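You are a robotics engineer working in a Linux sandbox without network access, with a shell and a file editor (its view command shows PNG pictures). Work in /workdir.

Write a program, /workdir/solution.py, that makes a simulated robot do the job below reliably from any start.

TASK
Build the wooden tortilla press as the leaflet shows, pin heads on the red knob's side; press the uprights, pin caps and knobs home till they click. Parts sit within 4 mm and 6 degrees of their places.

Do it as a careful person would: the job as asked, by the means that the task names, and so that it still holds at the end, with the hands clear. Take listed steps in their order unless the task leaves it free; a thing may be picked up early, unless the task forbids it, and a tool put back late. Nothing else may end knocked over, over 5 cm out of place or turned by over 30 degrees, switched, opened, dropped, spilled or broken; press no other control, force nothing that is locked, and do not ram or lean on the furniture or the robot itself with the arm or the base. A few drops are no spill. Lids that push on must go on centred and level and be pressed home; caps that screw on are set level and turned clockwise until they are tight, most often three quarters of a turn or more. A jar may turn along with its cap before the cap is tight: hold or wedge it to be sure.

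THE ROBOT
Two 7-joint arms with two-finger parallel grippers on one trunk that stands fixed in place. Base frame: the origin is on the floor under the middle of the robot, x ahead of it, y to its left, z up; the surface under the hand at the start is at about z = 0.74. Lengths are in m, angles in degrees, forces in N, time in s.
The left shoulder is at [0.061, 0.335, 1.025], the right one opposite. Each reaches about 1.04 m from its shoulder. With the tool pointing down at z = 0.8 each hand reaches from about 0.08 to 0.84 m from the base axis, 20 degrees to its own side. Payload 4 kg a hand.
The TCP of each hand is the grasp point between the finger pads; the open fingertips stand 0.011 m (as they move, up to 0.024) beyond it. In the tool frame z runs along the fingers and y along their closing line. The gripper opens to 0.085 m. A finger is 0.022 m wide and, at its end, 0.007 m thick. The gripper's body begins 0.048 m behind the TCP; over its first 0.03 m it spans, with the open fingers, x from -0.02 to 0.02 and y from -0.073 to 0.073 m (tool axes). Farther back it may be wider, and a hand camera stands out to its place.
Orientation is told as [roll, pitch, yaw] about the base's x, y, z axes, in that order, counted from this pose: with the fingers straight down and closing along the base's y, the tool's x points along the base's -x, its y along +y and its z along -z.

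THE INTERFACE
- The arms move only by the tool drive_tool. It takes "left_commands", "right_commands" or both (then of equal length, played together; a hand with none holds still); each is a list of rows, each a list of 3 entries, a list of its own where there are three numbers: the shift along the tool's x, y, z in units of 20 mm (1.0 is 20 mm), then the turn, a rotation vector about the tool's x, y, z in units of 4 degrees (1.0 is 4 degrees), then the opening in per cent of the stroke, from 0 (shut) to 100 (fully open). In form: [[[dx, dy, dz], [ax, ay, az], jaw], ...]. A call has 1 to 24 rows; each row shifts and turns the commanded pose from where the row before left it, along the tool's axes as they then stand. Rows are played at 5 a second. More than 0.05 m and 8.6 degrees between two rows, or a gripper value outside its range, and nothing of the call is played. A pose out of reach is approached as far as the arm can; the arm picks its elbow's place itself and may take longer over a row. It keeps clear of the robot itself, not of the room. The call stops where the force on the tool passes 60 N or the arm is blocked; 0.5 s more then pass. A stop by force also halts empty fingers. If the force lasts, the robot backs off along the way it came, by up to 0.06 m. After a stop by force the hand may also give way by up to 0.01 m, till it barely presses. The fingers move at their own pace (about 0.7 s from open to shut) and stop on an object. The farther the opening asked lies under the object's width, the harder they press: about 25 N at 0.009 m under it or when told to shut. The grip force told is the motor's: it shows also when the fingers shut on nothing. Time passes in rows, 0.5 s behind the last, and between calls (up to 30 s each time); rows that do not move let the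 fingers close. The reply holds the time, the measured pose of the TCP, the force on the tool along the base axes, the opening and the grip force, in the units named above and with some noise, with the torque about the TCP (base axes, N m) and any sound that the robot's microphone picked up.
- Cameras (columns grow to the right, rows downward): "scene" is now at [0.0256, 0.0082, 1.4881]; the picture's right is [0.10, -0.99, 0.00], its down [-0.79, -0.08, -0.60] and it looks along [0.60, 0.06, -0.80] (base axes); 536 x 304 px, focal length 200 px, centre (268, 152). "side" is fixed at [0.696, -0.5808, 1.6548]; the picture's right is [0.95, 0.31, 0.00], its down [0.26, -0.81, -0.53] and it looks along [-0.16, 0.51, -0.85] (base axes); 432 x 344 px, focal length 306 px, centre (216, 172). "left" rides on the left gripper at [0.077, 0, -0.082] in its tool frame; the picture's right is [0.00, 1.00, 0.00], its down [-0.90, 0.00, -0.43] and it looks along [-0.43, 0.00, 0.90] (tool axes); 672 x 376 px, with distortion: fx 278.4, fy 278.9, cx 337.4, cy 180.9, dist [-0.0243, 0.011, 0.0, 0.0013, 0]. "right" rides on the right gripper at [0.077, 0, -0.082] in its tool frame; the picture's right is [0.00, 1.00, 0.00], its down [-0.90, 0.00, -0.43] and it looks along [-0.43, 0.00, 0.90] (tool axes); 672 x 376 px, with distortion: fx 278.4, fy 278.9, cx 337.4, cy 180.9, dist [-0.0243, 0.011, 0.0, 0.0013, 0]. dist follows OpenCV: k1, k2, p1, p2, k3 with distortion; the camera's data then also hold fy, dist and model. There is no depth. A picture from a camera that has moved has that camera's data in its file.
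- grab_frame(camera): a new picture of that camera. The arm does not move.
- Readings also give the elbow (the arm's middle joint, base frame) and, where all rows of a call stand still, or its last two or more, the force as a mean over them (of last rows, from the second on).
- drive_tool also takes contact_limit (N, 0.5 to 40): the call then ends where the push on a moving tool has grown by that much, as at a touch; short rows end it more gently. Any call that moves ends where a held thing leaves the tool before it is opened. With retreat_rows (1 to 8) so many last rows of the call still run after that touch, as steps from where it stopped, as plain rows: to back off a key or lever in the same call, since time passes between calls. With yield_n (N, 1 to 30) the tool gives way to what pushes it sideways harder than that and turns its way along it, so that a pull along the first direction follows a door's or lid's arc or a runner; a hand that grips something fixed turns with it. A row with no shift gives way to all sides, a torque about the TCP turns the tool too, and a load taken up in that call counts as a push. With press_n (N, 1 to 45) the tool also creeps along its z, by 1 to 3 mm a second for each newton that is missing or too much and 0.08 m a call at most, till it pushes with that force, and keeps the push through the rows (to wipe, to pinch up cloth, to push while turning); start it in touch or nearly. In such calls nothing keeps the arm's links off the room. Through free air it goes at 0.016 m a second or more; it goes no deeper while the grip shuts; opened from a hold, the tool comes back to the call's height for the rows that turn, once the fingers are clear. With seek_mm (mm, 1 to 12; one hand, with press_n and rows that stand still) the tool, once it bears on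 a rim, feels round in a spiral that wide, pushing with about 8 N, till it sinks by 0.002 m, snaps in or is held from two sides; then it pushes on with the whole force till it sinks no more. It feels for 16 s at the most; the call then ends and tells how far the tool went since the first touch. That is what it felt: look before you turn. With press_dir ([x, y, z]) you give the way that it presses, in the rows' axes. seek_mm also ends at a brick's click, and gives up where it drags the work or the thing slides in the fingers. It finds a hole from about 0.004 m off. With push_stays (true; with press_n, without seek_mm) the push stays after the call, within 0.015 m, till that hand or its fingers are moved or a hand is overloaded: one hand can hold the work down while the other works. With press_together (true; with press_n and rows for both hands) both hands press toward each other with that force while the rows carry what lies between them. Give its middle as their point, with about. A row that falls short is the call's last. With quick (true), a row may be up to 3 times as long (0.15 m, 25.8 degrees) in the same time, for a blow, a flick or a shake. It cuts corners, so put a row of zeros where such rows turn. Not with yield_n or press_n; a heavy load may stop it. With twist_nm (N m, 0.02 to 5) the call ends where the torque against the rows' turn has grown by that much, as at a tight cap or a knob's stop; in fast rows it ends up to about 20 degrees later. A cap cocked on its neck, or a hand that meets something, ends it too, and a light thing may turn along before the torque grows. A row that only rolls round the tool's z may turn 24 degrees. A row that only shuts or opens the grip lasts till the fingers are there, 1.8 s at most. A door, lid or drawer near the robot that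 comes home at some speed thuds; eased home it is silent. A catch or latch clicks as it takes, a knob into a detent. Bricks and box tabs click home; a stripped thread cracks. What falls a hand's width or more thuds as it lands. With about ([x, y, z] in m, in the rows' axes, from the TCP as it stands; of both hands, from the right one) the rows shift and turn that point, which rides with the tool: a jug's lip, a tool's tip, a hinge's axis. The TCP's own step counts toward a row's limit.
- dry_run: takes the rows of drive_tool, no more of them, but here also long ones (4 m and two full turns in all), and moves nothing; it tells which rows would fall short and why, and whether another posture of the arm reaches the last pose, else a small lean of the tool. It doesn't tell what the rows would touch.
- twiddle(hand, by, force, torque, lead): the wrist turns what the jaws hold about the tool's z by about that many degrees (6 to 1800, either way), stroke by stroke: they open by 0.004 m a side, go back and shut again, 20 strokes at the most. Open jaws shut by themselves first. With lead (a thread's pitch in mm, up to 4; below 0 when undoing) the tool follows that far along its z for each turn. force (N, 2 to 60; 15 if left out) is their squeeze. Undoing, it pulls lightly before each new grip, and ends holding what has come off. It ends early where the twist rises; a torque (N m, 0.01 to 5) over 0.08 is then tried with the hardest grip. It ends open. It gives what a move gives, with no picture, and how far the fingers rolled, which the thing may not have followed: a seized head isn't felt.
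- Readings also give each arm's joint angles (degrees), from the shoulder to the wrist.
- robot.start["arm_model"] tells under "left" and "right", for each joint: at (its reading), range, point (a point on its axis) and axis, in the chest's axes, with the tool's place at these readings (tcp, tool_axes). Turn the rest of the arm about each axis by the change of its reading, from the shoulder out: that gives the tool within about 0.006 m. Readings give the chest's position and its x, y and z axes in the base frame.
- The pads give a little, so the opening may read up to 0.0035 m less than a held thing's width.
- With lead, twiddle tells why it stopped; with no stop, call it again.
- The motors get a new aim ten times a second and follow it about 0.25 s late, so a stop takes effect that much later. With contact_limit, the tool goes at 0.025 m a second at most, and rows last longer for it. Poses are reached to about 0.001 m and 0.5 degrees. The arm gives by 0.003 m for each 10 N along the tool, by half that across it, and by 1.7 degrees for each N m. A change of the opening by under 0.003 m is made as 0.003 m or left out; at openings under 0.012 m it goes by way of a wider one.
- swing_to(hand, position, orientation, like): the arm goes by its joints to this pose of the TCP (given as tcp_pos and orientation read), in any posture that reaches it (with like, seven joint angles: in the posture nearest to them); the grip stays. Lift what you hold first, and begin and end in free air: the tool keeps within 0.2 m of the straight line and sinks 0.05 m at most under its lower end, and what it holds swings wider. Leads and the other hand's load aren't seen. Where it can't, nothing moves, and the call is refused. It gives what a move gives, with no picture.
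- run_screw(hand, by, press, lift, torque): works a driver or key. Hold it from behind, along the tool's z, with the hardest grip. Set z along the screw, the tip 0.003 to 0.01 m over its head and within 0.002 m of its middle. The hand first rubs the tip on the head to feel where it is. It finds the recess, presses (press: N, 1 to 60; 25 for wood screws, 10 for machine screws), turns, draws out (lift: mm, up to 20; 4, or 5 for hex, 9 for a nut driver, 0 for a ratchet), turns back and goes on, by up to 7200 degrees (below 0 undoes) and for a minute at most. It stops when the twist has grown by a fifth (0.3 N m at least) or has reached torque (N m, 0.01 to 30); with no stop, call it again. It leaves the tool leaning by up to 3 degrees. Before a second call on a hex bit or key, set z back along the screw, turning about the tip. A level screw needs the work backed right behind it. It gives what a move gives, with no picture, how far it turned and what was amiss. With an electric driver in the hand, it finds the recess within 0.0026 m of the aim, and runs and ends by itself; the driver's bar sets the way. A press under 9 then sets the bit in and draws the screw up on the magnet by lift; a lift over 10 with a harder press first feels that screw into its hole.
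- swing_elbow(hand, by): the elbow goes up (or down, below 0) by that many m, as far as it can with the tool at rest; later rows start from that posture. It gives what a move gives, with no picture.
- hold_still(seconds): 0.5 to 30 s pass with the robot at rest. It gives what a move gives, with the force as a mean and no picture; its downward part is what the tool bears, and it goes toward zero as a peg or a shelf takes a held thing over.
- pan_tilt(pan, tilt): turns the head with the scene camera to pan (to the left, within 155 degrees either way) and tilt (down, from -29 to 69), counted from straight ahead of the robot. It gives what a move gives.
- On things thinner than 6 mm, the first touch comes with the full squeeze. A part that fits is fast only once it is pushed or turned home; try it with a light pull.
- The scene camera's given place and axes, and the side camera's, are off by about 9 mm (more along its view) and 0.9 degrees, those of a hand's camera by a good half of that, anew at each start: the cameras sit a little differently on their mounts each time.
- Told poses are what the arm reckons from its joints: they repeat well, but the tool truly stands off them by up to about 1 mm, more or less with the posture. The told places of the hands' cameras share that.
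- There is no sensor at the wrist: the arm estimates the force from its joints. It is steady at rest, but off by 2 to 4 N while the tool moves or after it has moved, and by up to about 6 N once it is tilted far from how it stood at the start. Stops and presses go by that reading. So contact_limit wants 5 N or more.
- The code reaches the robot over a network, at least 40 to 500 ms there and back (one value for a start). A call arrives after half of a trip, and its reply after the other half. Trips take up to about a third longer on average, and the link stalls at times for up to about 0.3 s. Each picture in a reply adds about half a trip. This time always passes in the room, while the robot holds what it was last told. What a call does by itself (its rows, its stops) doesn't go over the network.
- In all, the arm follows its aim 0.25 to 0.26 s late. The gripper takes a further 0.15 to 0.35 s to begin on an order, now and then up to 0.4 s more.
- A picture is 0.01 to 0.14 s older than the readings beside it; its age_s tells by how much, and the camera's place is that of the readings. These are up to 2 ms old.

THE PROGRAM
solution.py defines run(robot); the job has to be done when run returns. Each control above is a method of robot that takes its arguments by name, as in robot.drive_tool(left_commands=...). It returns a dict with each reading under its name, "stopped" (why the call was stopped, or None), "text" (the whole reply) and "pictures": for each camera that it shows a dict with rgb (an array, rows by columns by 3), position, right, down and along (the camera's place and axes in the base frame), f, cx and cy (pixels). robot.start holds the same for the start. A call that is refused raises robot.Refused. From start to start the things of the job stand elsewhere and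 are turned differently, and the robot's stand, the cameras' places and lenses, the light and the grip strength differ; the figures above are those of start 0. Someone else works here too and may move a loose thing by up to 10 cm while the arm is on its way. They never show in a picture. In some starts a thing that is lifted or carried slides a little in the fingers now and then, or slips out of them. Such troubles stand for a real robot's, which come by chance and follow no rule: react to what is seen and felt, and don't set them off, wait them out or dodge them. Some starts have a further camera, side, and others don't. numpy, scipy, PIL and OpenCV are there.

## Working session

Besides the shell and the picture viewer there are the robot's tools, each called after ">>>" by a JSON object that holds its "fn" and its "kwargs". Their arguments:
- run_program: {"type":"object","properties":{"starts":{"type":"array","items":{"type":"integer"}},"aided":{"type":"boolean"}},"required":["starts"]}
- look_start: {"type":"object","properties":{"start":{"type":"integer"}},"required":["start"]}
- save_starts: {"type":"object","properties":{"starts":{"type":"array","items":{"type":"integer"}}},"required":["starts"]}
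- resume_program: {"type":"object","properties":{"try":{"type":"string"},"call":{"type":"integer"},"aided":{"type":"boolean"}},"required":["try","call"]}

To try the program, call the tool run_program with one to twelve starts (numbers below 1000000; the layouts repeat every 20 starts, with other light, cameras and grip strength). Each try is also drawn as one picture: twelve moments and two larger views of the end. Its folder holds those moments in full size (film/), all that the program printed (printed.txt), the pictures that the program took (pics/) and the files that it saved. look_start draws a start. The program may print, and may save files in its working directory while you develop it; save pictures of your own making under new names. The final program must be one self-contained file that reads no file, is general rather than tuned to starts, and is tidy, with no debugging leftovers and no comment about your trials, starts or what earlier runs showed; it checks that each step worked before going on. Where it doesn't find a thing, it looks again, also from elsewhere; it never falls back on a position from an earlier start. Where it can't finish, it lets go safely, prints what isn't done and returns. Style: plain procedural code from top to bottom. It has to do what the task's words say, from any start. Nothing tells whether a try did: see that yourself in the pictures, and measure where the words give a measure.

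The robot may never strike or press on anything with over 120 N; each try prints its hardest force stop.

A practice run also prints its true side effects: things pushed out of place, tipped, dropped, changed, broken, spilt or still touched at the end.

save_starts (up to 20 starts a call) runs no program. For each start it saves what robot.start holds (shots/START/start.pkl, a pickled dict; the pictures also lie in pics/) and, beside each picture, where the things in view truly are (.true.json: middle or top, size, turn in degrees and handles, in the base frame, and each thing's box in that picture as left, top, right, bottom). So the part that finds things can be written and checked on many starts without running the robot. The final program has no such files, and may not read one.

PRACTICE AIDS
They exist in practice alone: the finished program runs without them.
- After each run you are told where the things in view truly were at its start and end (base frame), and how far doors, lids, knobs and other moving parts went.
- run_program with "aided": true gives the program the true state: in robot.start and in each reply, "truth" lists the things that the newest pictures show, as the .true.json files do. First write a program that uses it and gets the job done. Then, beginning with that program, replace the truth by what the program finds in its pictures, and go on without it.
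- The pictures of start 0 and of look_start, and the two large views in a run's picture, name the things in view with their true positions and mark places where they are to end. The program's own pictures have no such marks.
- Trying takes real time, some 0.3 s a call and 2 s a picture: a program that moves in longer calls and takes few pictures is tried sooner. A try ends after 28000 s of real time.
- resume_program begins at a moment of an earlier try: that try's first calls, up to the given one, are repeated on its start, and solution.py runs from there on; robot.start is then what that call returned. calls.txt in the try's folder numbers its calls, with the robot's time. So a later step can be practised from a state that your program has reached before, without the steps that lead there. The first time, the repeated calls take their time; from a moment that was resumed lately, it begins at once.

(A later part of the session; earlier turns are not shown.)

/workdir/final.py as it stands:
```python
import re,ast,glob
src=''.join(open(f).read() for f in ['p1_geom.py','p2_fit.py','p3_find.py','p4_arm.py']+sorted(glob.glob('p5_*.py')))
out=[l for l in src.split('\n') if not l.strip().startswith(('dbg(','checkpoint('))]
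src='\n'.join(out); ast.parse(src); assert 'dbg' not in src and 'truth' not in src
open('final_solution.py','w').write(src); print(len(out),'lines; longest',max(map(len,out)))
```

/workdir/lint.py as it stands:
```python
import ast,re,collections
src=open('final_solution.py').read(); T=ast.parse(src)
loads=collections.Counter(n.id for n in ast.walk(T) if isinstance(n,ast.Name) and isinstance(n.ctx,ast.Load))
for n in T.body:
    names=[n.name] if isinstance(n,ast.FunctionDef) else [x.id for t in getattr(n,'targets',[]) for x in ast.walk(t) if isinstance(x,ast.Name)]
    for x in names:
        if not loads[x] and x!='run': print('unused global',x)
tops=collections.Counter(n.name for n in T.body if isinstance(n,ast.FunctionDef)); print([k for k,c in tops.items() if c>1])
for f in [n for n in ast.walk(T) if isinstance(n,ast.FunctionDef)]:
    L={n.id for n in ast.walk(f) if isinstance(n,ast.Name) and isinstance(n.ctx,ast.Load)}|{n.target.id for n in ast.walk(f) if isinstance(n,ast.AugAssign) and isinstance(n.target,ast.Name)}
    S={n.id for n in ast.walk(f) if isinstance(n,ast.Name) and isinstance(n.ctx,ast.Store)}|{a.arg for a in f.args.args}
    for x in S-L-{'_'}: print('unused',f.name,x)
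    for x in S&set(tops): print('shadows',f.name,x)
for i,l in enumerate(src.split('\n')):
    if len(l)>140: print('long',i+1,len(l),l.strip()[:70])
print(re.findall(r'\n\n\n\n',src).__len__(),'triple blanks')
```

```bash
cd /workdir && cat p5_c_task.py
```

```text
# ---------------------------------------------------------------- taking, laying down and sliding

ARM_GIVE = 0.0005     # m for each N
MOST_TROUBLES = 9     # in a row
TROUBLES = (RuntimeError, ValueError, LookupError, cv2.error)
PECKS = 0.0012 * np.array([(0, 0), (0, 0), (1, 0), (-1, 0), (0, 1), (0, -1), (2, 0), (-2, 0), (0, 0)])


def actual_grasp(hand):
    return {**NOW[hand + " grasp"], "pose": inv(HELD[hand][1])}


def bounds(view, name, pose):
    pixels = project(view, carry(pose, shape(name)["corners"]))[0]
    return np.array([pixels.min(0), pixels.max(0)])


def grip_freedom(hand, shifts=0.001, degrees=1.5, roll=0.6):
    """A held part slides between the pads, and turns about their closing line. It hardly rolls between them."""
    return freedom((shifts, 0.0005, shifts), (roll, degrees, roll), tool(hand)[:3, :3])


def slid_pose(hand, views):
    """The quality and the pose of the held part's best fit. The farther it would have slid in the fingers,
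    the better that has to fit to be believed. A knob's round head may also have rolled."""
    (name, grip), here = HELD[hand], views[0]["tools"][hand]
    rolls = [turn(unit(np.cross(EY, grip[:3, 2])), angle) for angle in (-24, -16, -8, 8, 16, 24) if "knob" in name]
    slips = [shift(x, 0, z) for x, z in [(0, 0), *circle(0.006, 6)]] + rolls
    slips = [slip @ turn(EY, angle) for slip in slips for angle in (-12, 0, 12)] + [turn(EY, -4), turn(EY, 4)]
    pads, free = shift(0, 0, tip_reach(gap(hand)) - 0.009), grip_freedom(hand, 0.003, 6, 4 if rolls else 0.6)
    kept = refit(name, views, world(), [here @ grip], grip_freedom(hand))
    fits = [refit(name, views, world(), [here @ pads @ slip @ inv(pads) @ grip], free) for slip in slips]
    ways = np.array([np.linalg.norm(carry(pose - here @ grip, shape(name)["corners"]), axis=1).max() for _, pose in fits])
    odds = [quality for quality, _ in fits] / (1.07 + 15 * ways)
    return fits[odds.argmax()] if odds.max() > kept[0] else kept


def check_grip(hand, view):
    """Finds out from the picture how the part sits in the fingers now. Where it seems to have slid,
    the other hand's camera is asked too; a cap shows too little of itself to be judged without it."""
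    (name, grip), here = HELD[hand], view["tools"][hand]
    check_hold(hand)
    quality, pose = refit(name, [view], world(), [here @ grip], grip_freedom(hand))
    dbg("grip", name, quality, *grip_change(here, grip, pose))
    better, slid = slid_pose(hand, [view]) if quality < 0.6 else (quality, pose)
    if better > max(SEEN, quality + 0.08) and np.abs(bounds(view, name, slid) - bounds(view, name, pose)).max() > 3:
        dbg("grip again", name, better, *grip_change(here, grip, slid))
        across = look_across(hand)
        if across:
            quality, pose = slid_pose(hand, [view, across])
            dbg("grip across", name, quality, *grip_change(here, grip, pose), across["id"])
        elif better > quality + 0.25 and kind(name) != "cap":
            quality, pose = better, slid
    if quality > 0.25:
        HELD[hand] = name, inv(here) @ pose


def open_up(hand):
    """Opens the empty fingers as far as there is room, out of the camera's way."""
    maps = ground()
    set_jaws(hand, next((wide for wide in (STROKE, 0.06, 0.04) if np.isfinite(crowding(maps, tool(hand)[None], wide)[0])), gap(hand)))


def sight(hand, name=None, free=ON_TABLE):
    """Takes a picture, and corrects from it the poses of what the hand holds and of the named part."""
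    view = snap(hand)
    if hand in HELD:
        check_grip(hand, view)
    need(name is None or confirm(name, [view], free=free, least=0.3), f"the {name} isn't where it was")
    dbg("sight", view["id"], truth_of(name), truth_of(HELD.get(hand, [None])[0]))
    return view


def feel(hand, goal, limit=7):
    """Moves gently to the goal or to the first touch; tells how far short it stopped."""
    slide(hand, goal, 0.005, contact_limit=limit)
    return apart(tool(hand), goal)[0]


def rise(hand, by=HOVER):
    slide(hand, within_reach(hand, moved(tool(hand), by * EZ), 0, 0.73), 0.02)


def close_on(choice, sequels):
    """Brings the hand down around the part, in a posture that also suits one of the sequels of poses, and shuts it.
    Returns the tool's pose in the part's frame."""
    name, hand = choice["name"], choice["hand"]
    dbg("take", name, hand, "cost", choice["cost"], "lean", lean_of(choice["grasp"]["pose"]), lean_of(choice["tool"]), "open", choice["opening"], choice.get("layover") is not None)
    offset = inv(PARTS[name]) @ choice["tool"]
    park(OTHER[hand])
    need(any(go(hand, [moved(choice["tool"], HOVER * EZ), choice["tool"], *sequel]) for sequel in sequels),
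         f"the {hand} arm can't get to the {name}")
    set_jaws(hand, choice["opening"])
    sight(hand, name)
    goal = PARTS[name] @ offset
    settle(hand, moved(goal, 0.035 * EZ))
    need(feel(hand, goal) < 0.0025, f"the fingers met something beside the {name}")
    settle(hand, goal)
    set_jaws(hand, 0)
    NOW[hand + " grasp"] = choice["grasp"]
    dbg("shut", gap(hand), NOW[hand + "_gripper_force"], F(hand))
    need(holds_on(hand), f"the fingers missed the {name}")
    return offset


def carryings(choice, goal):
    """The paths along which the tool may carry the part to its goal."""
    name, hand, maps = choice["name"], choice["hand"], ground(choice["name"])
    offset, lifted = inv(PARTS[name]) @ choice["tool"], moved(choice["tool"], HOVER * EZ)
    (waiting, inmost), = at_goal(hand, name, [{**choice["grasp"], "pose": offset}], goal, maps)[1]
    cloud = np.vstack([*hand_cloud(choice["grasp"]["width"]), carry(inv(offset), part_cloud(name))])
    paths = [flight(hand, lifted, moved(waiting, 0.025 * EZ), long_way, maps, cloud) for long_way in (False, True)]
    return [[lifted, *path, waiting, inmost] for path in paths if path]


def take(choice, sequels=()):
    name, hand = choice["name"], choice["hand"]
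    NOW["choice"] = choice
    HELD[hand] = name, inv(close_on(choice, [*sequels, []]))
    NOW[hand + " origin"] = PARTS.pop(name)
    rise(hand)
    sight(hand)


def release(hand, opening, back=(0, 0, 0)):
    """Opens the fingers, draws them back by the shift and takes them up; returns the part's name."""
    name, grip = HELD.pop(hand)
    note(name, tool(hand) @ grip)
    set_jaws(hand, opening)
    if np.any(back):
        slide(hand, moved(tool(hand), back), 0.01)
    rise(hand)
    return name


def lay_down(hand, first=()):
    """Lays the held part down in the first of these poses that the hand can manage; else on any free place,
    or back where it came from. Where the fingers stand out under it, it is let go just over the place."""
    park(OTHER[hand])
    name, maps = load(hand), ground(load(hand))
    places = layovers(name, maps)
    for pose, drop in [(p, 0) for p in [*first, *places, NOW[hand + " origin"]]] + [(p, z) for z in (0.004, 0.009) for p in places]:
        (cost,), ((goal,),), (opening,) = at_rest(hand, name, [actual_grasp(hand)], moved(pose, drop * EZ), RELEASE_ROOM, maps)
        resting = goal @ HELD[hand][1]
        if np.isfinite(cost) and go(hand, [moved(goal, 0.03 * EZ), goal], maps):
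            check_grip(hand, snap(hand))
            feel(hand, moved(resting @ inv(HELD[hand][1]), -0.0005 * EZ), 5)
            release(hand, opening)
            note(name, moved(resting, -drop * EZ))
            sight(hand, name)
            return
    need(False, f"there is no place to lay the {name} down")


def push_direction(hand, direction):
    return list(tool(hand)[:3, :3].T @ direction)


def reach_for(name, face, most, by=(0, 0, 0), hands=HANDS):
    """Takes the fingertips of one of the hands over a face of the part, looks at it once more and shuts them.
    Returns the hand and its pose on the face, in the part's frame."""
    maps = ground()
    options = [(cost, hand, pose) for hand in hands for pose, cost in zip(*pokes(hand, face, maps, most, by))]
    for _, hand, pose in sorted(options, key=lambda o: o[0])[:24:2]:
        if OTHER[hand] in hands:
            park(OTHER[hand])
        near = moved(pose, 0.015 * face[:3, 2])
        if go(hand, [moved(near, 0.03 * EZ), near, moved(pose, by)], maps):
            dbg("poke", name, hand, lean_of(pose), _)
            offset = inv(PARTS[name]) @ pose
            open_up(hand)
            sight(hand, *(("base", ON_BASE) if name in BUILT else (name,)))
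            set_jaws(hand, 0)
            return hand, offset
    need(False, f"no hand can get to the {name}")


def top_of(name):
    spot = carry(PARTS[name], EZ * PIN_HEAD / 2) if name in PIN_SHAFT else middle_of(name)
    return frame(at=np.append(spot[:2], height_at(heights({name: PARTS[name]}), spot)))


def touch_top(name, most, by=(0, 0, 0)):
    """Sets the shut fingertips of a hand on top of the part; returns the hand."""
    hand, offset = reach_for(name, top_of(name), most, by)
    slide(hand, moved(PARTS[name] @ offset, 0.01 * EZ))
    need(feel(hand, moved(PARTS[name] @ offset, -0.005 * EZ), 5) < 0.01, f"the fingers met something above the {name}")
    return hand


def follow_up(hand, name, by):
    """Lifts the hand from a part that it slid, and looks where the part is now."""
    rise(hand, 0.07)
    note(name, moved(PARTS[name], by))
    open_up(hand)
    starts = [moved(PARTS[name], -share * by) for share in (0, 0.1, 0.2, 0.35)]
    need(confirm(name, [snap(hand)], starts, ON_TABLE, 0.6), f"the {name} didn't slide as it should")


def drag(name, by):
    """Slides a light part over the table, with the shut fingertips pressed on its top."""
    dbg("drag", name, by)
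    hand = touch_top(name, 45, by)
    pressing = {"press_n": 8, "press_dir": push_direction(hand, -EZ)}
    drive(hand, [], rest=3, **pressing)
    slide(hand, moved(tool(hand), by), 0.005, **pressing)
    follow_up(hand, name, by)


def shove(choice, by):
    """Grasps the part and moves it by a level shift, as far as it goes easily. Returns the shift that it made."""
    hand = choice["hand"]
    close_on(choice, [[moved(choice["tool"], by)]])
    start = tool(hand)
    slide(hand, moved(start, by), 0.005, rest=1, contact_limit=30)
    made = (tool(hand) - start)[:3, 3] * (1, 1, 0)
    dbg("shoved", by, made, F(hand))
    set_jaws(hand, choice["opening"])
    return made


def draw_base_near():
    """If the base's far end is hard to reach, pulls the base nearer by a pair of its mortises or by an upright."""
    far = carry(PARTS["base"], shape("base")["corners"])[:, 0].max()
    ways = [np.array([-x, y, 0]) for x in np.arange(far - 0.67, 0.025, -0.015) for y in (0, 0.012, -0.012, 0.03, -0.03)]
    ways = clear_slides("base", ways) if far > 0.72 and not HELD else []
    handles = ["base"] + [name for name in HOME if kind(name) in ("cheek", "post")] if ways else []
    choice = min((easiest(name, ((0.0018, 0),) if name == "base" else PICK_ROOM) for name in handles),
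                 key=lambda c: c["cost"], default={"cost": np.inf})
    if np.isfinite(choice["cost"]):
        follow_up(choice["hand"], "base", shove(choice, ways[0]))


def loose_parts():
    return [name for name in PARTS if name not in BUILT and name not in FLOORED]


def turn_up(choice):
    """Turns the lever up from its side: it is set on one edge, past its balance, and wiped over by the upper finger."""
    name, hand = choice["name"], choice["hand"]
    up = np.sign(PARTS[name][2, 0])
    edge = np.array([-0.012 * up, 0, -0.013])
    take(choice)
    maps = ground(name)
    for pose in layovers(name, maps):
        tipped, back = pose @ frame(at=edge) @ turn(EY, -40 * up) @ frame(at=-edge), 0.035 * up * pose[:3, 0]
        courses = np.array([[moved(tipped, back), tipped]])
        (cost,), ((_, goal),), (opening,) = holds(hand, name, [actual_grasp(hand)], courses, RELEASE_ROOM[:2], maps)
        if np.isfinite(cost) and go(hand, [moved(goal, 0.03 * EZ), goal, moved(goal, back)], maps):
            feel(hand, moved(goal, -0.0005 * EZ), 5)
            release(hand, opening, back)
            note(name, pose)
            sight(hand, name)
            return
    need(False, f"there is no room to turn the {name} up")


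def set_aside(name):
    """Lays the part on a free place, if it can be grasped."""
    choice = easiest(name)
    if np.isfinite(choice["cost"]):
        take(choice)
        lay_down(choice["hand"])
    return np.isfinite(choice["cost"])


def unblock(name, goal):
    """Where no grasp serves: turns the lever up, lays elsewhere what lies close to the part or to its goal, or nudges the part."""
    choice = easiest(name)
    if name == "lever" and np.isfinite(choice["cost"]) and not choice["grasp"]["final"]:
        return turn_up(choice)
    spots, near = (goal[None, :3, 3], 0.15) if np.isfinite(choice["cost"]) else (carry(PARTS[name], part_cloud(name)), 0.04)
    others = [(clearance(other, carry(inv(PARTS[other]), spots)).min(), other) for other in loose_parts() if other != name]
    if not any(set_aside(other) for distance, other in sorted(others) if distance < near):
        ways = clear_slides(name, 0.04 * slide_ways(name))
        need(ways, f"the {name} can't be grasped")
        drag(name, ways[len(ways) // 2])


def on_base(name):
    """Whether the part lies on the base, or leans on it."""
    points = carry(inv(PARTS["base"]) @ PARTS[name], part_cloud(name))
    return ((np.abs(points) < shape("base")["size"] / 2)[:, :2].all(1) & (points[:, 2] > -0.003)).mean() > 0.1


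def fetch(part, goal, extra):
    """Gets a part of this kind into a hand, gripped so that it can go to its goal."""
    for _ in range(6):
        names = [name for name in loose_parts() if kind(name) == part]
        need(names, f"no {part} is found")
        choice = min((plan(name, goal, extra) for name in names), key=lambda o: (o["cost"] - 9 * on_base(o["name"]), o["pick"]))
        (cost, by), name = min((best_slide(name), name) for name in names) if choice["pick"] > 2.5 else ((np.inf, None), None)
        if cost + 2 < choice["pick"]:
            drag(name, np.array(by))
        elif np.isinf(choice["cost"]):
            unblock(choice["name"], goal)
        elif choice["layover"] is None:
            return take(choice, carryings(choice, goal))
        else:
            take(choice)
            lay_down(choice["hand"], [choice["layover"]])
    need(False, f"no good grip on a {part} is found")


# ---------------------------------------------------------------- the steps of the leaflet

def seating(part, seat, host="base"):
    return {"part": part, "seat": seat, "host": host}


PIN_STEPS = {"long pin": seating("long pin", shift(CHEEK_X + 0.009, SLOT_Y, CHEEK_HOLE) @ turn(EY, 90)),
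             "short pin": seating("short pin", shift(POST_X + 0.009, -SLOT_Y, POST_HOLE) @ turn(EY, 90))}


def pair(part, x, y):
    """The steps for two uprights, the farther one first."""
    return [seating(part, shift(side * x, y, 0)) for side in sorted((1, -1), key=lambda s: -s * PARTS["base"][0, 0])]


def leaflet_steps():
    return (pair("cheek", CHEEK_X, SLOT_Y)
< truncated lines 324-400 >
...w, across], {**world(), name: pose}, groups, (6, 5, 4, 3, 2, 2, 1.5, 1.5))
        dbg("across", name, found.ravel(), *grip_change(tool(hand), HELD[hand][1], poses[name]), (np.array(apart(PARTS[host], poses[host])) * (1000, 1)).round(1), across["id"])
        if (found[:, 0] > 0.35 * found[:, 1]).all():
            HELD[hand] = name, inv(view["tools"][hand]) @ poses[name]
            note(host, poses[host])
        dbg("now", rel(job, hand), truth_of(host), truth_of(name))


def is_in(hand, job):
    """Whether the held part is as far in its place as the fingers may take it. One that has clicked is home."""
    if NOW["clicked"]:
        HELD[hand] = load(hand), inv(tool(hand)) @ goal_of(job) @ job["spin"]
    return short_of_home(load(hand), job)[0] < job["short"] + 0.004


def on_rim(hand, job):
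    return short_of_home(load(hand), job)[0] > 0.7 * travel(load(hand))


def follow_base(hand, shifts=()):
    """How well a new picture shows the base where it was, or moved by one of the shifts; there it is noted."""
    quality, pose = refit("base", [snap(hand)], world(), [moved(PARTS["base"], by) for by in (0 * EZ, *shifts)], ON_BASE)
    if len(shifts) and quality > SEEN:
        note("base", pose)
    return quality


def check_base(hand, inward):
    """How well the base shows after a part was pushed at it that way. If it gave way, it is followed."""
    quality = follow_base(hand)
    dbg("base check", quality)
    if quality < 0.3:
        quality = follow_base(hand, [*np.column_stack([circle(0.009, 6), np.zeros(6)]), *np.outer((0.015, 0.03), inward * (1, 1, 0))])
        dbg("base followed", quality, truth_of("base"))
    return quality


def comes_out(hand, job, quality):
    """Draws the held part out of its place again. If the base no longer shows with about that quality where
    it was, it has come along: then the part sits fast, and is put back."""
    start, outward = tool(hand), goal_of(job)[:3, 2]
    first = 0.015 * (1 + outward[2])
    way = max(travel(load(hand)) + 0.01 - short_of_home(load(hand), job)[0], first)
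    slide(hand, moved(start, first * outward), 0.005)
    free = quality < 0.35 or follow_base(hand) > 0.6 * quality
    slide(hand, moved(start, way * outward * free), 0.01)
    return free


def get_in(hand, job):
    """Slides the held part into its place as far as the fingers may go. Where it catches, the other hand's camera
    has a look; then it is tried a little to the sides, first along the line of sight, and at last in a spiral.
    It is drawn out again unless it went in."""
    name, inward, aside = load(hand), -goal_of(job)[:3, 2], np.zeros(3)
    across = unit(np.cross(inward, goal_of(job)[:3, 3] - (tool(hand) @ MOUNT[hand])[:3, 3]))
    for attempt, peck in enumerate(PECKS):
        if attempt == 1:
            slide(hand, moved(tool(hand), -0.005 * inward * on_rim(hand, job)), rest=2)
            line_up_across(hand, job)
        if attempt and on_rim(hand, job):
            aside = peck @ [np.cross(across, inward), across]
            settle(hand, moved(tool_for(hand, job, travel(name) + 0.003), aside))
        feel(hand, moved(tool_for(hand, job, job["short"] - 0.001), aside))
        dbg("felt", rel(job, hand), F(hand))
        check_hold(hand)
        if not is_in(hand, job) and (attempt or not on_rim(hand, job)):
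            press(hand, inward, 10, **({"seek_mm": 4} if attempt == len(PECKS) - 1 else {}))
            dbg("pressed", rel(job, hand), F(hand))
        if is_in(hand, job) or attempt == len(PECKS) - 1:
            quality = check_base(hand, inward)
            if is_in(hand, job):
                break
    went_in = is_in(hand, job) and (NOW["clicked"] or quality > 0.25 and short_of_home(name, job)[1] < 0.005)
    need(went_in or not comes_out(hand, job, quality), f"the {name} doesn't go into its place")


def leave(hand, job):
    """Lets go of the part in its place, and looks how it sits there; returns its name."""
    outward = goal_of(job)[:3, 2]
    name = release(hand, job["opening"], outward * min(travel(load(hand)) + 0.005 - job["short"], 0.03) * (outward[2] < 0.5))
    BUILT[name] = inv(PARTS["base"]) @ PARTS[name]
    look_over(hand, name, job)
    return name


def seated(name, job, out=0.0):
    """The part's pose when it is true to its place, but stands so far out."""
    off = inv(goal_of(job)) @ PARTS[name]
    yaw = np.degrees(np.arctan2(off[1, 0], off[0, 0]))
    return goal_of(job) @ shift(0, 0, out) @ turn(EZ, yaw if kind(name) in ROUND else 180 * round(yaw / 180))


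def look_over(hand, name, job):
    """Finds out from a picture how the part sits in its place."""
    open_up(hand)
    out = short_of_home(name, job)[0]
    left_at, out = PARTS[name] @ shift(0, 0, max(-out, 0)), max(out, 0) * (name not in HINGED and not NOW["clicked"])
    note(name, seated(name, job, out))
    view = sight(hand, "base", ON_BASE)
    if job["host"] in HINGED:
        confirm_hinged(job["host"], [view])
    free = freedom((0.002, 0.002, 0.0003 if name in HINGED else 0.002), (0.3, 0.3, 1.5), PARTS[name][:3, :3])
    need(confirm(name, [view], [seated(name, job, out), left_at], free, 0.33), f"the {name} isn't in its place")
    dbg("sits", name, rel(job, None, name), truth_of(name))


def plug(job, name):
    """An upright or a knob: set in its place and pressed till it clicks."""
    if name is None:
        hand = bring(job)
        line_up(hand, job)
        get_in(hand, job)
        press(hand, -EZ, 36)
        dbg("pressed home", rel(job, hand), F(hand))
        need(NOW["clicked"] or short_of_home(load(hand), job)[0] > -0.03, f"the {load(hand)} has missed its place")
        name = leave(hand, job)
    if not NOW["clicked"]:
        hand = touch_top(name, 30)
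        press(hand, -EZ, 44)
        rise(hand)
        note(name, seated(name, job))
        look_over(hand, name, job)
    return name


def straighten(job, name):
    """Swings the plate or the lever back to the middle by its knob, if that stands off to a side."""
    straight = PARTS["base"] @ HINGED[job["host"]]
    by = (straight @ job["seat"] - PARTS[name])[:3, 3] * (1, 1, 0)
    dbg("off centre", name, by * 1000)
    choice = easiest(name) if abs(by @ straight[:3, 0]) > 0.002 else {"cost": np.inf}
    if np.isfinite(choice["cost"]):
        shove(choice, by)
        rise(choice["hand"])
        note(job["host"], straight)
        note(name, goal_of(job))
        look_over(choice["hand"], name, job)


def lay_in(job, name):
    """The plate or the lever: laid between its uprights, with its hole in line with theirs."""
    if name is None:
        hand = bring(job)
        line_up(hand, job)
        get_in(hand, job)
        name = leave(hand, job)
    return name


def end_face(name):
    """The outer end of a pin's head or of a cap."""
    return PARTS[name] @ shift(0, 0, shape(name)["corners"][:, 2].max())


def push_end(name, job, hands=HANDS):
    """Pushes a pin or a cap gently towards home with the shut fingertips, and stays there; returns the hand."""
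    hand, offset = reach_for(name, end_face(name), 90, hands=hands)
    slide(hand, moved(PARTS[name] @ shift(0, 0, 0.015) @ offset, 0.01 * EZ))
    settle(hand, PARTS[name] @ shift(0, 0, 0.006) @ offset)
    feel(hand, seated(name, job, -0.001) @ offset)
    note(name, seated(name, job, (inv(goal_of(job)) @ tool(hand) @ inv(offset))[2, 3]))
    dbg("pushed", rel(job, None, name), F(hand))
    return hand


def leave_end(hand, name):
    slide(hand, moved(tool(hand), 0.01 * PARTS[name][:3, 2]))
    rise(hand)


def run_through(job, name):
    """A pin: led through the holes, then pushed up to its head."""
    if name is None:
        hand = bring(job)
        line_up(hand, job)
        get_in(hand, job)
        name = leave(hand, job)
    hand = push_end(name, job)
    leave_end(hand, name)
    look_over(hand, name, job)
    return name


def shift_both(shifts):
    count = min(int(max(np.linalg.norm(by) for by in shifts.values()) / 0.002) + 2, 22)
    act("drive_tool", **{hand + "_commands": [[list(tool(hand)[:3, :3].T @ by / count / 0.02), [0, 0, 0], jaw(hand)]] * count
                         + still_rows(hand, 2) for hand, by in shifts.items()})


def squeeze(hand, inward):
    """Presses both hands towards each other, ever harder, till a click is heard; then eases them off together.
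    Tells whether what lies between them stood firm."""
    resting, starts = {h: force(h) for h in HANDS}, {h: tool(h) for h in HANDS}
    sunk = {h: np.zeros(3) for h in HANDS}
    for push in (14, 22, 29, 36, 42, 46, 46):
        shifts = {h: ARM_GIVE * (force(h) - resting[h] + push * inward * (1 if h == hand else -1)) for h in HANDS}
        shift_both(shifts)
        sunk = {h: sunk[h] + shifts[h] for h in HANDS}
        firm = sum(apart(starts[h], tool(h))[0] for h in HANDS) < 0.013
        dbg("squeeze", push, *[(F(h), (sunk[h] * 1000).round(1), tool(h)[:3, 3]) for h in HANDS], sum(apart(starts[h], tool(h))[0] for h in HANDS))
        if NOW["clicked"] or NOW["stopped"] or not firm:
            break
    shift_both({h: -sunk[h] for h in HANDS})
    dbg("eased", *[(F(h), tool(h)[:3, 3]) for h in HANDS])
    return firm or NOW["clicked"]


def cap_pin(job, name):
    """A cap: pushed on the pin's end till it clicks, while the other hand backs the pin's head."""
    host = job["host"]
    if name is None:
        hand = bring(job)
        sight(hand)
        push_end(host, PIN_STEPS[host], [OTHER[hand]])
        line_up(hand, job)
        get_in(hand, job)
        firm = squeeze(hand, -goal_of(job)[:3, 2])
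        leave_end(OTHER[hand], host)
        need(firm or not comes_out(hand, job, follow_base(hand)), f"the {load(hand)} has missed the pin")
        name = leave(hand, job)
    if not NOW["clicked"]:
        hand = OTHER[push_end(host, PIN_STEPS[host])]
        push_end(name, job, [hand])
        firm = squeeze(hand, -goal_of(job)[:3, 2])
        leave_end(OTHER[hand], host)
        leave_end(hand, name)
        need(firm, f"the fingers have slid off the {name}")
        look_over(hand, name, job)
    return name


METHODS = {"cheek": plug, "post": plug, "red knob": plug, "green knob": plug, "plate": lay_in, "lever": lay_in,
           "long pin": run_through, "short pin": run_through, "cap": cap_pin}


def occupant(job):
    """The part that already stands in the step's place, home or not."""
    for name in [name for name in PARTS if kind(name) == job["part"] and name not in HOME]:
        out, aside, askew = short_of_home(name, job)
        if name in HINGED:
            if abs(out) < 0.003 and aside < 0.0018 and askew < 2:
                return name
        elif -0.003 < out < travel(name) - 0.004 and aside < 0.004 and askew < 8:
            return name
    return None


def carry_out(job):
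    need(job["host"] in PARTS, f"the {job['host']} isn't found")
    for hand in list(HELD):
        if (kind(load(hand)) != job["part"] or occupant(job)
                or np.isinf(at_goal(hand, load(hand), [actual_grasp(hand)], goal_of(job), ground(load(hand)))[0][0])):
            lay_down(hand)
    draw_base_near()
    name = occupant(job)
    for other in [other for other in BUILT if other not in HOME]:
        del BUILT[other]
    if name is not None:
        BUILT[name] = inv(PARTS["base"]) @ PARTS[name]
    elif not HELD:
        for other in [other for other in loose_parts() if kind(other) != job["part"] and on_base(other)]:
            set_aside(other)
        extra = dict.fromkeys(HANDS, 0.0)
        for hand in HANDS if job["part"] == "cap" else ():
            crossed = ARM[hand]["side"] * goal_of(job)[1, 2] < -0.4
            extra[hand] = min(pokes(OTHER[hand], end_face(job["host"]), ground())[1], default=np.inf) + 10 * crossed
        fetch(job["part"], goal_of(job), extra)
    NOW["clicked"] = False
    name = METHODS[job["part"]](job, name)
    need(occupant(job) == name and short_of_home(name, job)[0] < (0.006 if NOW["clicked"] else 0.003),
         f"the {name} isn't fully in its place")
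    if name not in HINGED:
        note(name, seated(name, job))
    HOME.append(name)
    if job["host"] in HINGED:
        straighten(job, name)


# ---------------------------------------------------------------- the whole job

def clear_hands():
    """Lifts both hands from the work; fingers that hold no known part open first."""
    for hand in HANDS:
        if hand in HELD and not holds_on(hand):
            LOST[load(hand)] = tool(hand) @ HELD[hand][1]
            del HELD[hand]
        if tool(hand)[2, 3] < TABLE["z"] + 0.16:
            if hand not in HELD and gap(hand) > 0.004 and NOW[hand + "_gripper_force"] > 5:
                set_jaws(hand, gap(hand) + 0.008)
            rise(hand, 0.03 if hand in HELD else 0.07)


def recover(troubles):
    """Makes ready for a new attempt after so many troubles in a row. A part that nothing holds in its place yet is
    doubted. The one that gave trouble is mostly laid down, and looked at anew."""
    if HOME and HOME[-1] in (*HINGED, *PIN_SHAFT) and len(BUILT) == len(HOME):
        HOME.pop()
    clear_hands()
    offset, was = 0.03 * (troubles % 3 - 1), PARTS["base"]
    for hand in list(HELD):
        take_stock(offset)
        if troubles % 3 == 2 or troubles == 1 and apart(was, PARTS["base"])[0] > 0.01:
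            return
        lay_down(hand)
    if FAILED and FAILED[-1]["name"] not in BUILT:
        forget(FAILED[-1]["name"])
    take_stock(offset)


def stand_down():
    """Lays down what the hands still hold, and takes them away from the work."""
    clear_hands()
    for hand in list(HELD):
        lay_down(hand)
    for hand in HANDS:
        park(hand)


def run(robot):
    NOW.update(robot.start, robot=robot)
    load_arms(robot.start)
    steps, furthest, troubles, shaken = [], 0, 0, False
    dbg(dev_start(robot, steps))
    while len(HOME) < max(len(steps), 1) and troubles < MOST_TROUBLES:
        try:
            if not steps:
                get_bearings(0.03 * ((troubles + 1) % 3 - 1))
                steps = leaflet_steps()
            elif shaken:
                recover(troubles)
            dbg("STEP", len(HOME), steps[len(HOME)]["part"])
            checkpoint("step", steps=steps)
            carry_out(steps[len(HOME)])
            shaken = False
        except (*TROUBLES, robot.Refused) as trouble:
            print("Trouble:", trouble)
            dbg("TROUBLE", trouble, "" if type(trouble) is RuntimeError else __import__("traceback").format_exc())
            troubles, shaken = troubles + 1, True
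            FAILED.extend(filter(None, [NOW.pop("choice", None)]))
        if len(HOME) > furthest:
            furthest, troubles = len(HOME), 0
            FAILED.clear()
    try:
        stand_down()
    except (*TROUBLES, robot.Refused) as trouble:
        print("Trouble:", trouble)
    left = [job["part"] for job in steps[len(HOME):]] if steps else ["everything"]
    print("Not done: " + ", ".join(left) if left else "The press is built.")
```

```bash
cd /workdir && python3 - <<'E'
s=open('p5_c_task.py').read()
a="odds = [quality for quality, _ in fits] / (1.07 + 15 * ways)"
b="odds = [quality for quality, _ in fits] / ((1.14 if rolls else 1.07) + 15 * ways)"
assert a in s
open('p5_c_task.py','w').write(s.replace(a,b))
E
python3 final.py; python3 lint.py; cp final_solution.py solution.py; sed -n 320,402p p5_c_task.py
```

```text
2496 lines; longest 140
[]
0 triple blanks


def leaflet_steps():
    return (pair("cheek", CHEEK_X, SLOT_Y)
            + [seating("plate", HINGED["plate"]),
               PIN_STEPS["long pin"],
               seating("cap", shift(0, 0, -2 * CHEEK_X - 0.018) @ turn(EY, 180), "long pin"),
               seating("red knob", frame(at=PLATE_PEG), "plate")]
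            + pair("post", POST_X, -SLOT_Y)
            + [seating("lever", HINGED["lever"]),
               PIN_STEPS["short pin"],
               seating("cap", shift(0, 0, -2 * POST_X - 0.018) @ turn(EY, 180), "short pin"),
               seating("green knob", frame(at=LEVER_PEG), "lever")])


def goal_of(job):
    return PARTS[job["host"]] @ job["seat"]


def bring(job):
    """Takes the held part over its place. Returns the hand, and notes in the job the part's turn about its axis,
    how far short of home the fingers must stop, and their opening for letting go."""
    hand, = HELD
    park(OTHER[hand])
    name, maps = load(hand), ground(load(hand))
    (cost,), ((waiting, inmost),), (opening,) = at_goal(hand, name, [actual_grasp(hand)], goal_of(job), maps)
    dbg("bring", name, cost, opening, lean_of(waiting))
    need(np.isfinite(cost), f"the {name} can't go to its place in this grip")
    off = inv(goal_of(job)) @ inmost @ HELD[hand][1]
    job.update(spin=frame(off[:3, :3]), short=off[2, 3], opening=opening)
    hover = moved(waiting, 0.025 * EZ)
    vantages = [hover]
    if name == "plate":     # it hides the base from straight above
        vantages = [moved(hover, PARTS["base"][:3, :3] @ (x, 0.015, 0)) for x in (0.1, -0.1)]
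        vantages = [moved(pose, EZ * max(0, 0.02 - headroom(maps[-1], pose[None] @ HELD[hand][1], part_cloud(name))[0]))
                    for pose in sorted(vantages, key=lambda pose: np.linalg.norm(pose[:3, 3] - ARM[hand]["shoulder"]))]
    need(any(go(hand, [pose, hover, waiting, inmost], maps) for pose in vantages),
         f"the {hand} arm can't get to the place of the {name}")
    return hand


def tool_for(hand, job, out):
    """The tool's pose when the held part stands so far out from its place."""
    return goal_of(job) @ shift(0, 0, out) @ job["spin"] @ inv(HELD[hand][1])


def line_up(hand, job):
    """Sets the held part just before its place, by two pictures of both."""
    out = travel(load(hand))
    sight(hand, "base", ON_BASE)
    settle(hand, moved(tool_for(hand, job, out + 0.005), 0.02 * EZ))
    settle(hand, tool_for(hand, job, out + 0.005))
    view = sight(hand)
    need(confirm("base", [view], free=FINE, least=0.3), "the base isn't where it was")
    if job["host"] in HINGED:
        confirm_hinged(job["host"], [view])
    settle(hand, tool_for(hand, job, out + 0.003))


def short_of_home(name, job):
    """How far the part stands out from its place, how far it is off to the side, and by how many degrees it is askew."""
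    off = inv(goal_of(job)) @ world()[name]
    if name in HINGED:
        hole = np.array([0, SLOT_Y, CHEEK_HOLE]) * (name == "plate")
        return off[2, 3], np.linalg.norm((carry(off, hole) - hole)[:2]), apart(off, np.eye(4))[1]
    return off[2, 3], np.linalg.norm(off[:2, 3]), np.degrees(np.arccos(min(off[2, 2], 1)))


def press(hand, direction, push, **options):
    drive(hand, [], rest=8, press_n=push, press_dir=push_direction(hand, direction), **options)


def line_up_across(hand, job):
    """Corrects how the held part stands to its place, by a picture of both from each of the hands."""
    name, host, view = load(hand), job["host"], snap(hand)
    across = look_across(hand)
    if across:
        pose = slid_pose(hand, [view, across])[1]
        across["sway"] = freedom((0.002,) * 3, (0.3,) * 3)
        groups = [([name], grip_freedom(hand)), (list(with_riders(host, PARTS[host])), ON_BASE)]
        poses, found = fit([view, across], {**world(), name: pose}, groups, (6, 5, 4, 3, 2, 2, 1.5, 1.5))
        dbg("across", name, found.ravel(), *grip_change(tool(hand), HELD[hand][1], poses[name]), (np.array(apart(PARTS[host], poses[host])) * (1000, 1)).round(1), across["id"])
        if (found[:, 0] > 0.35 * found[:, 1]).all():
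```

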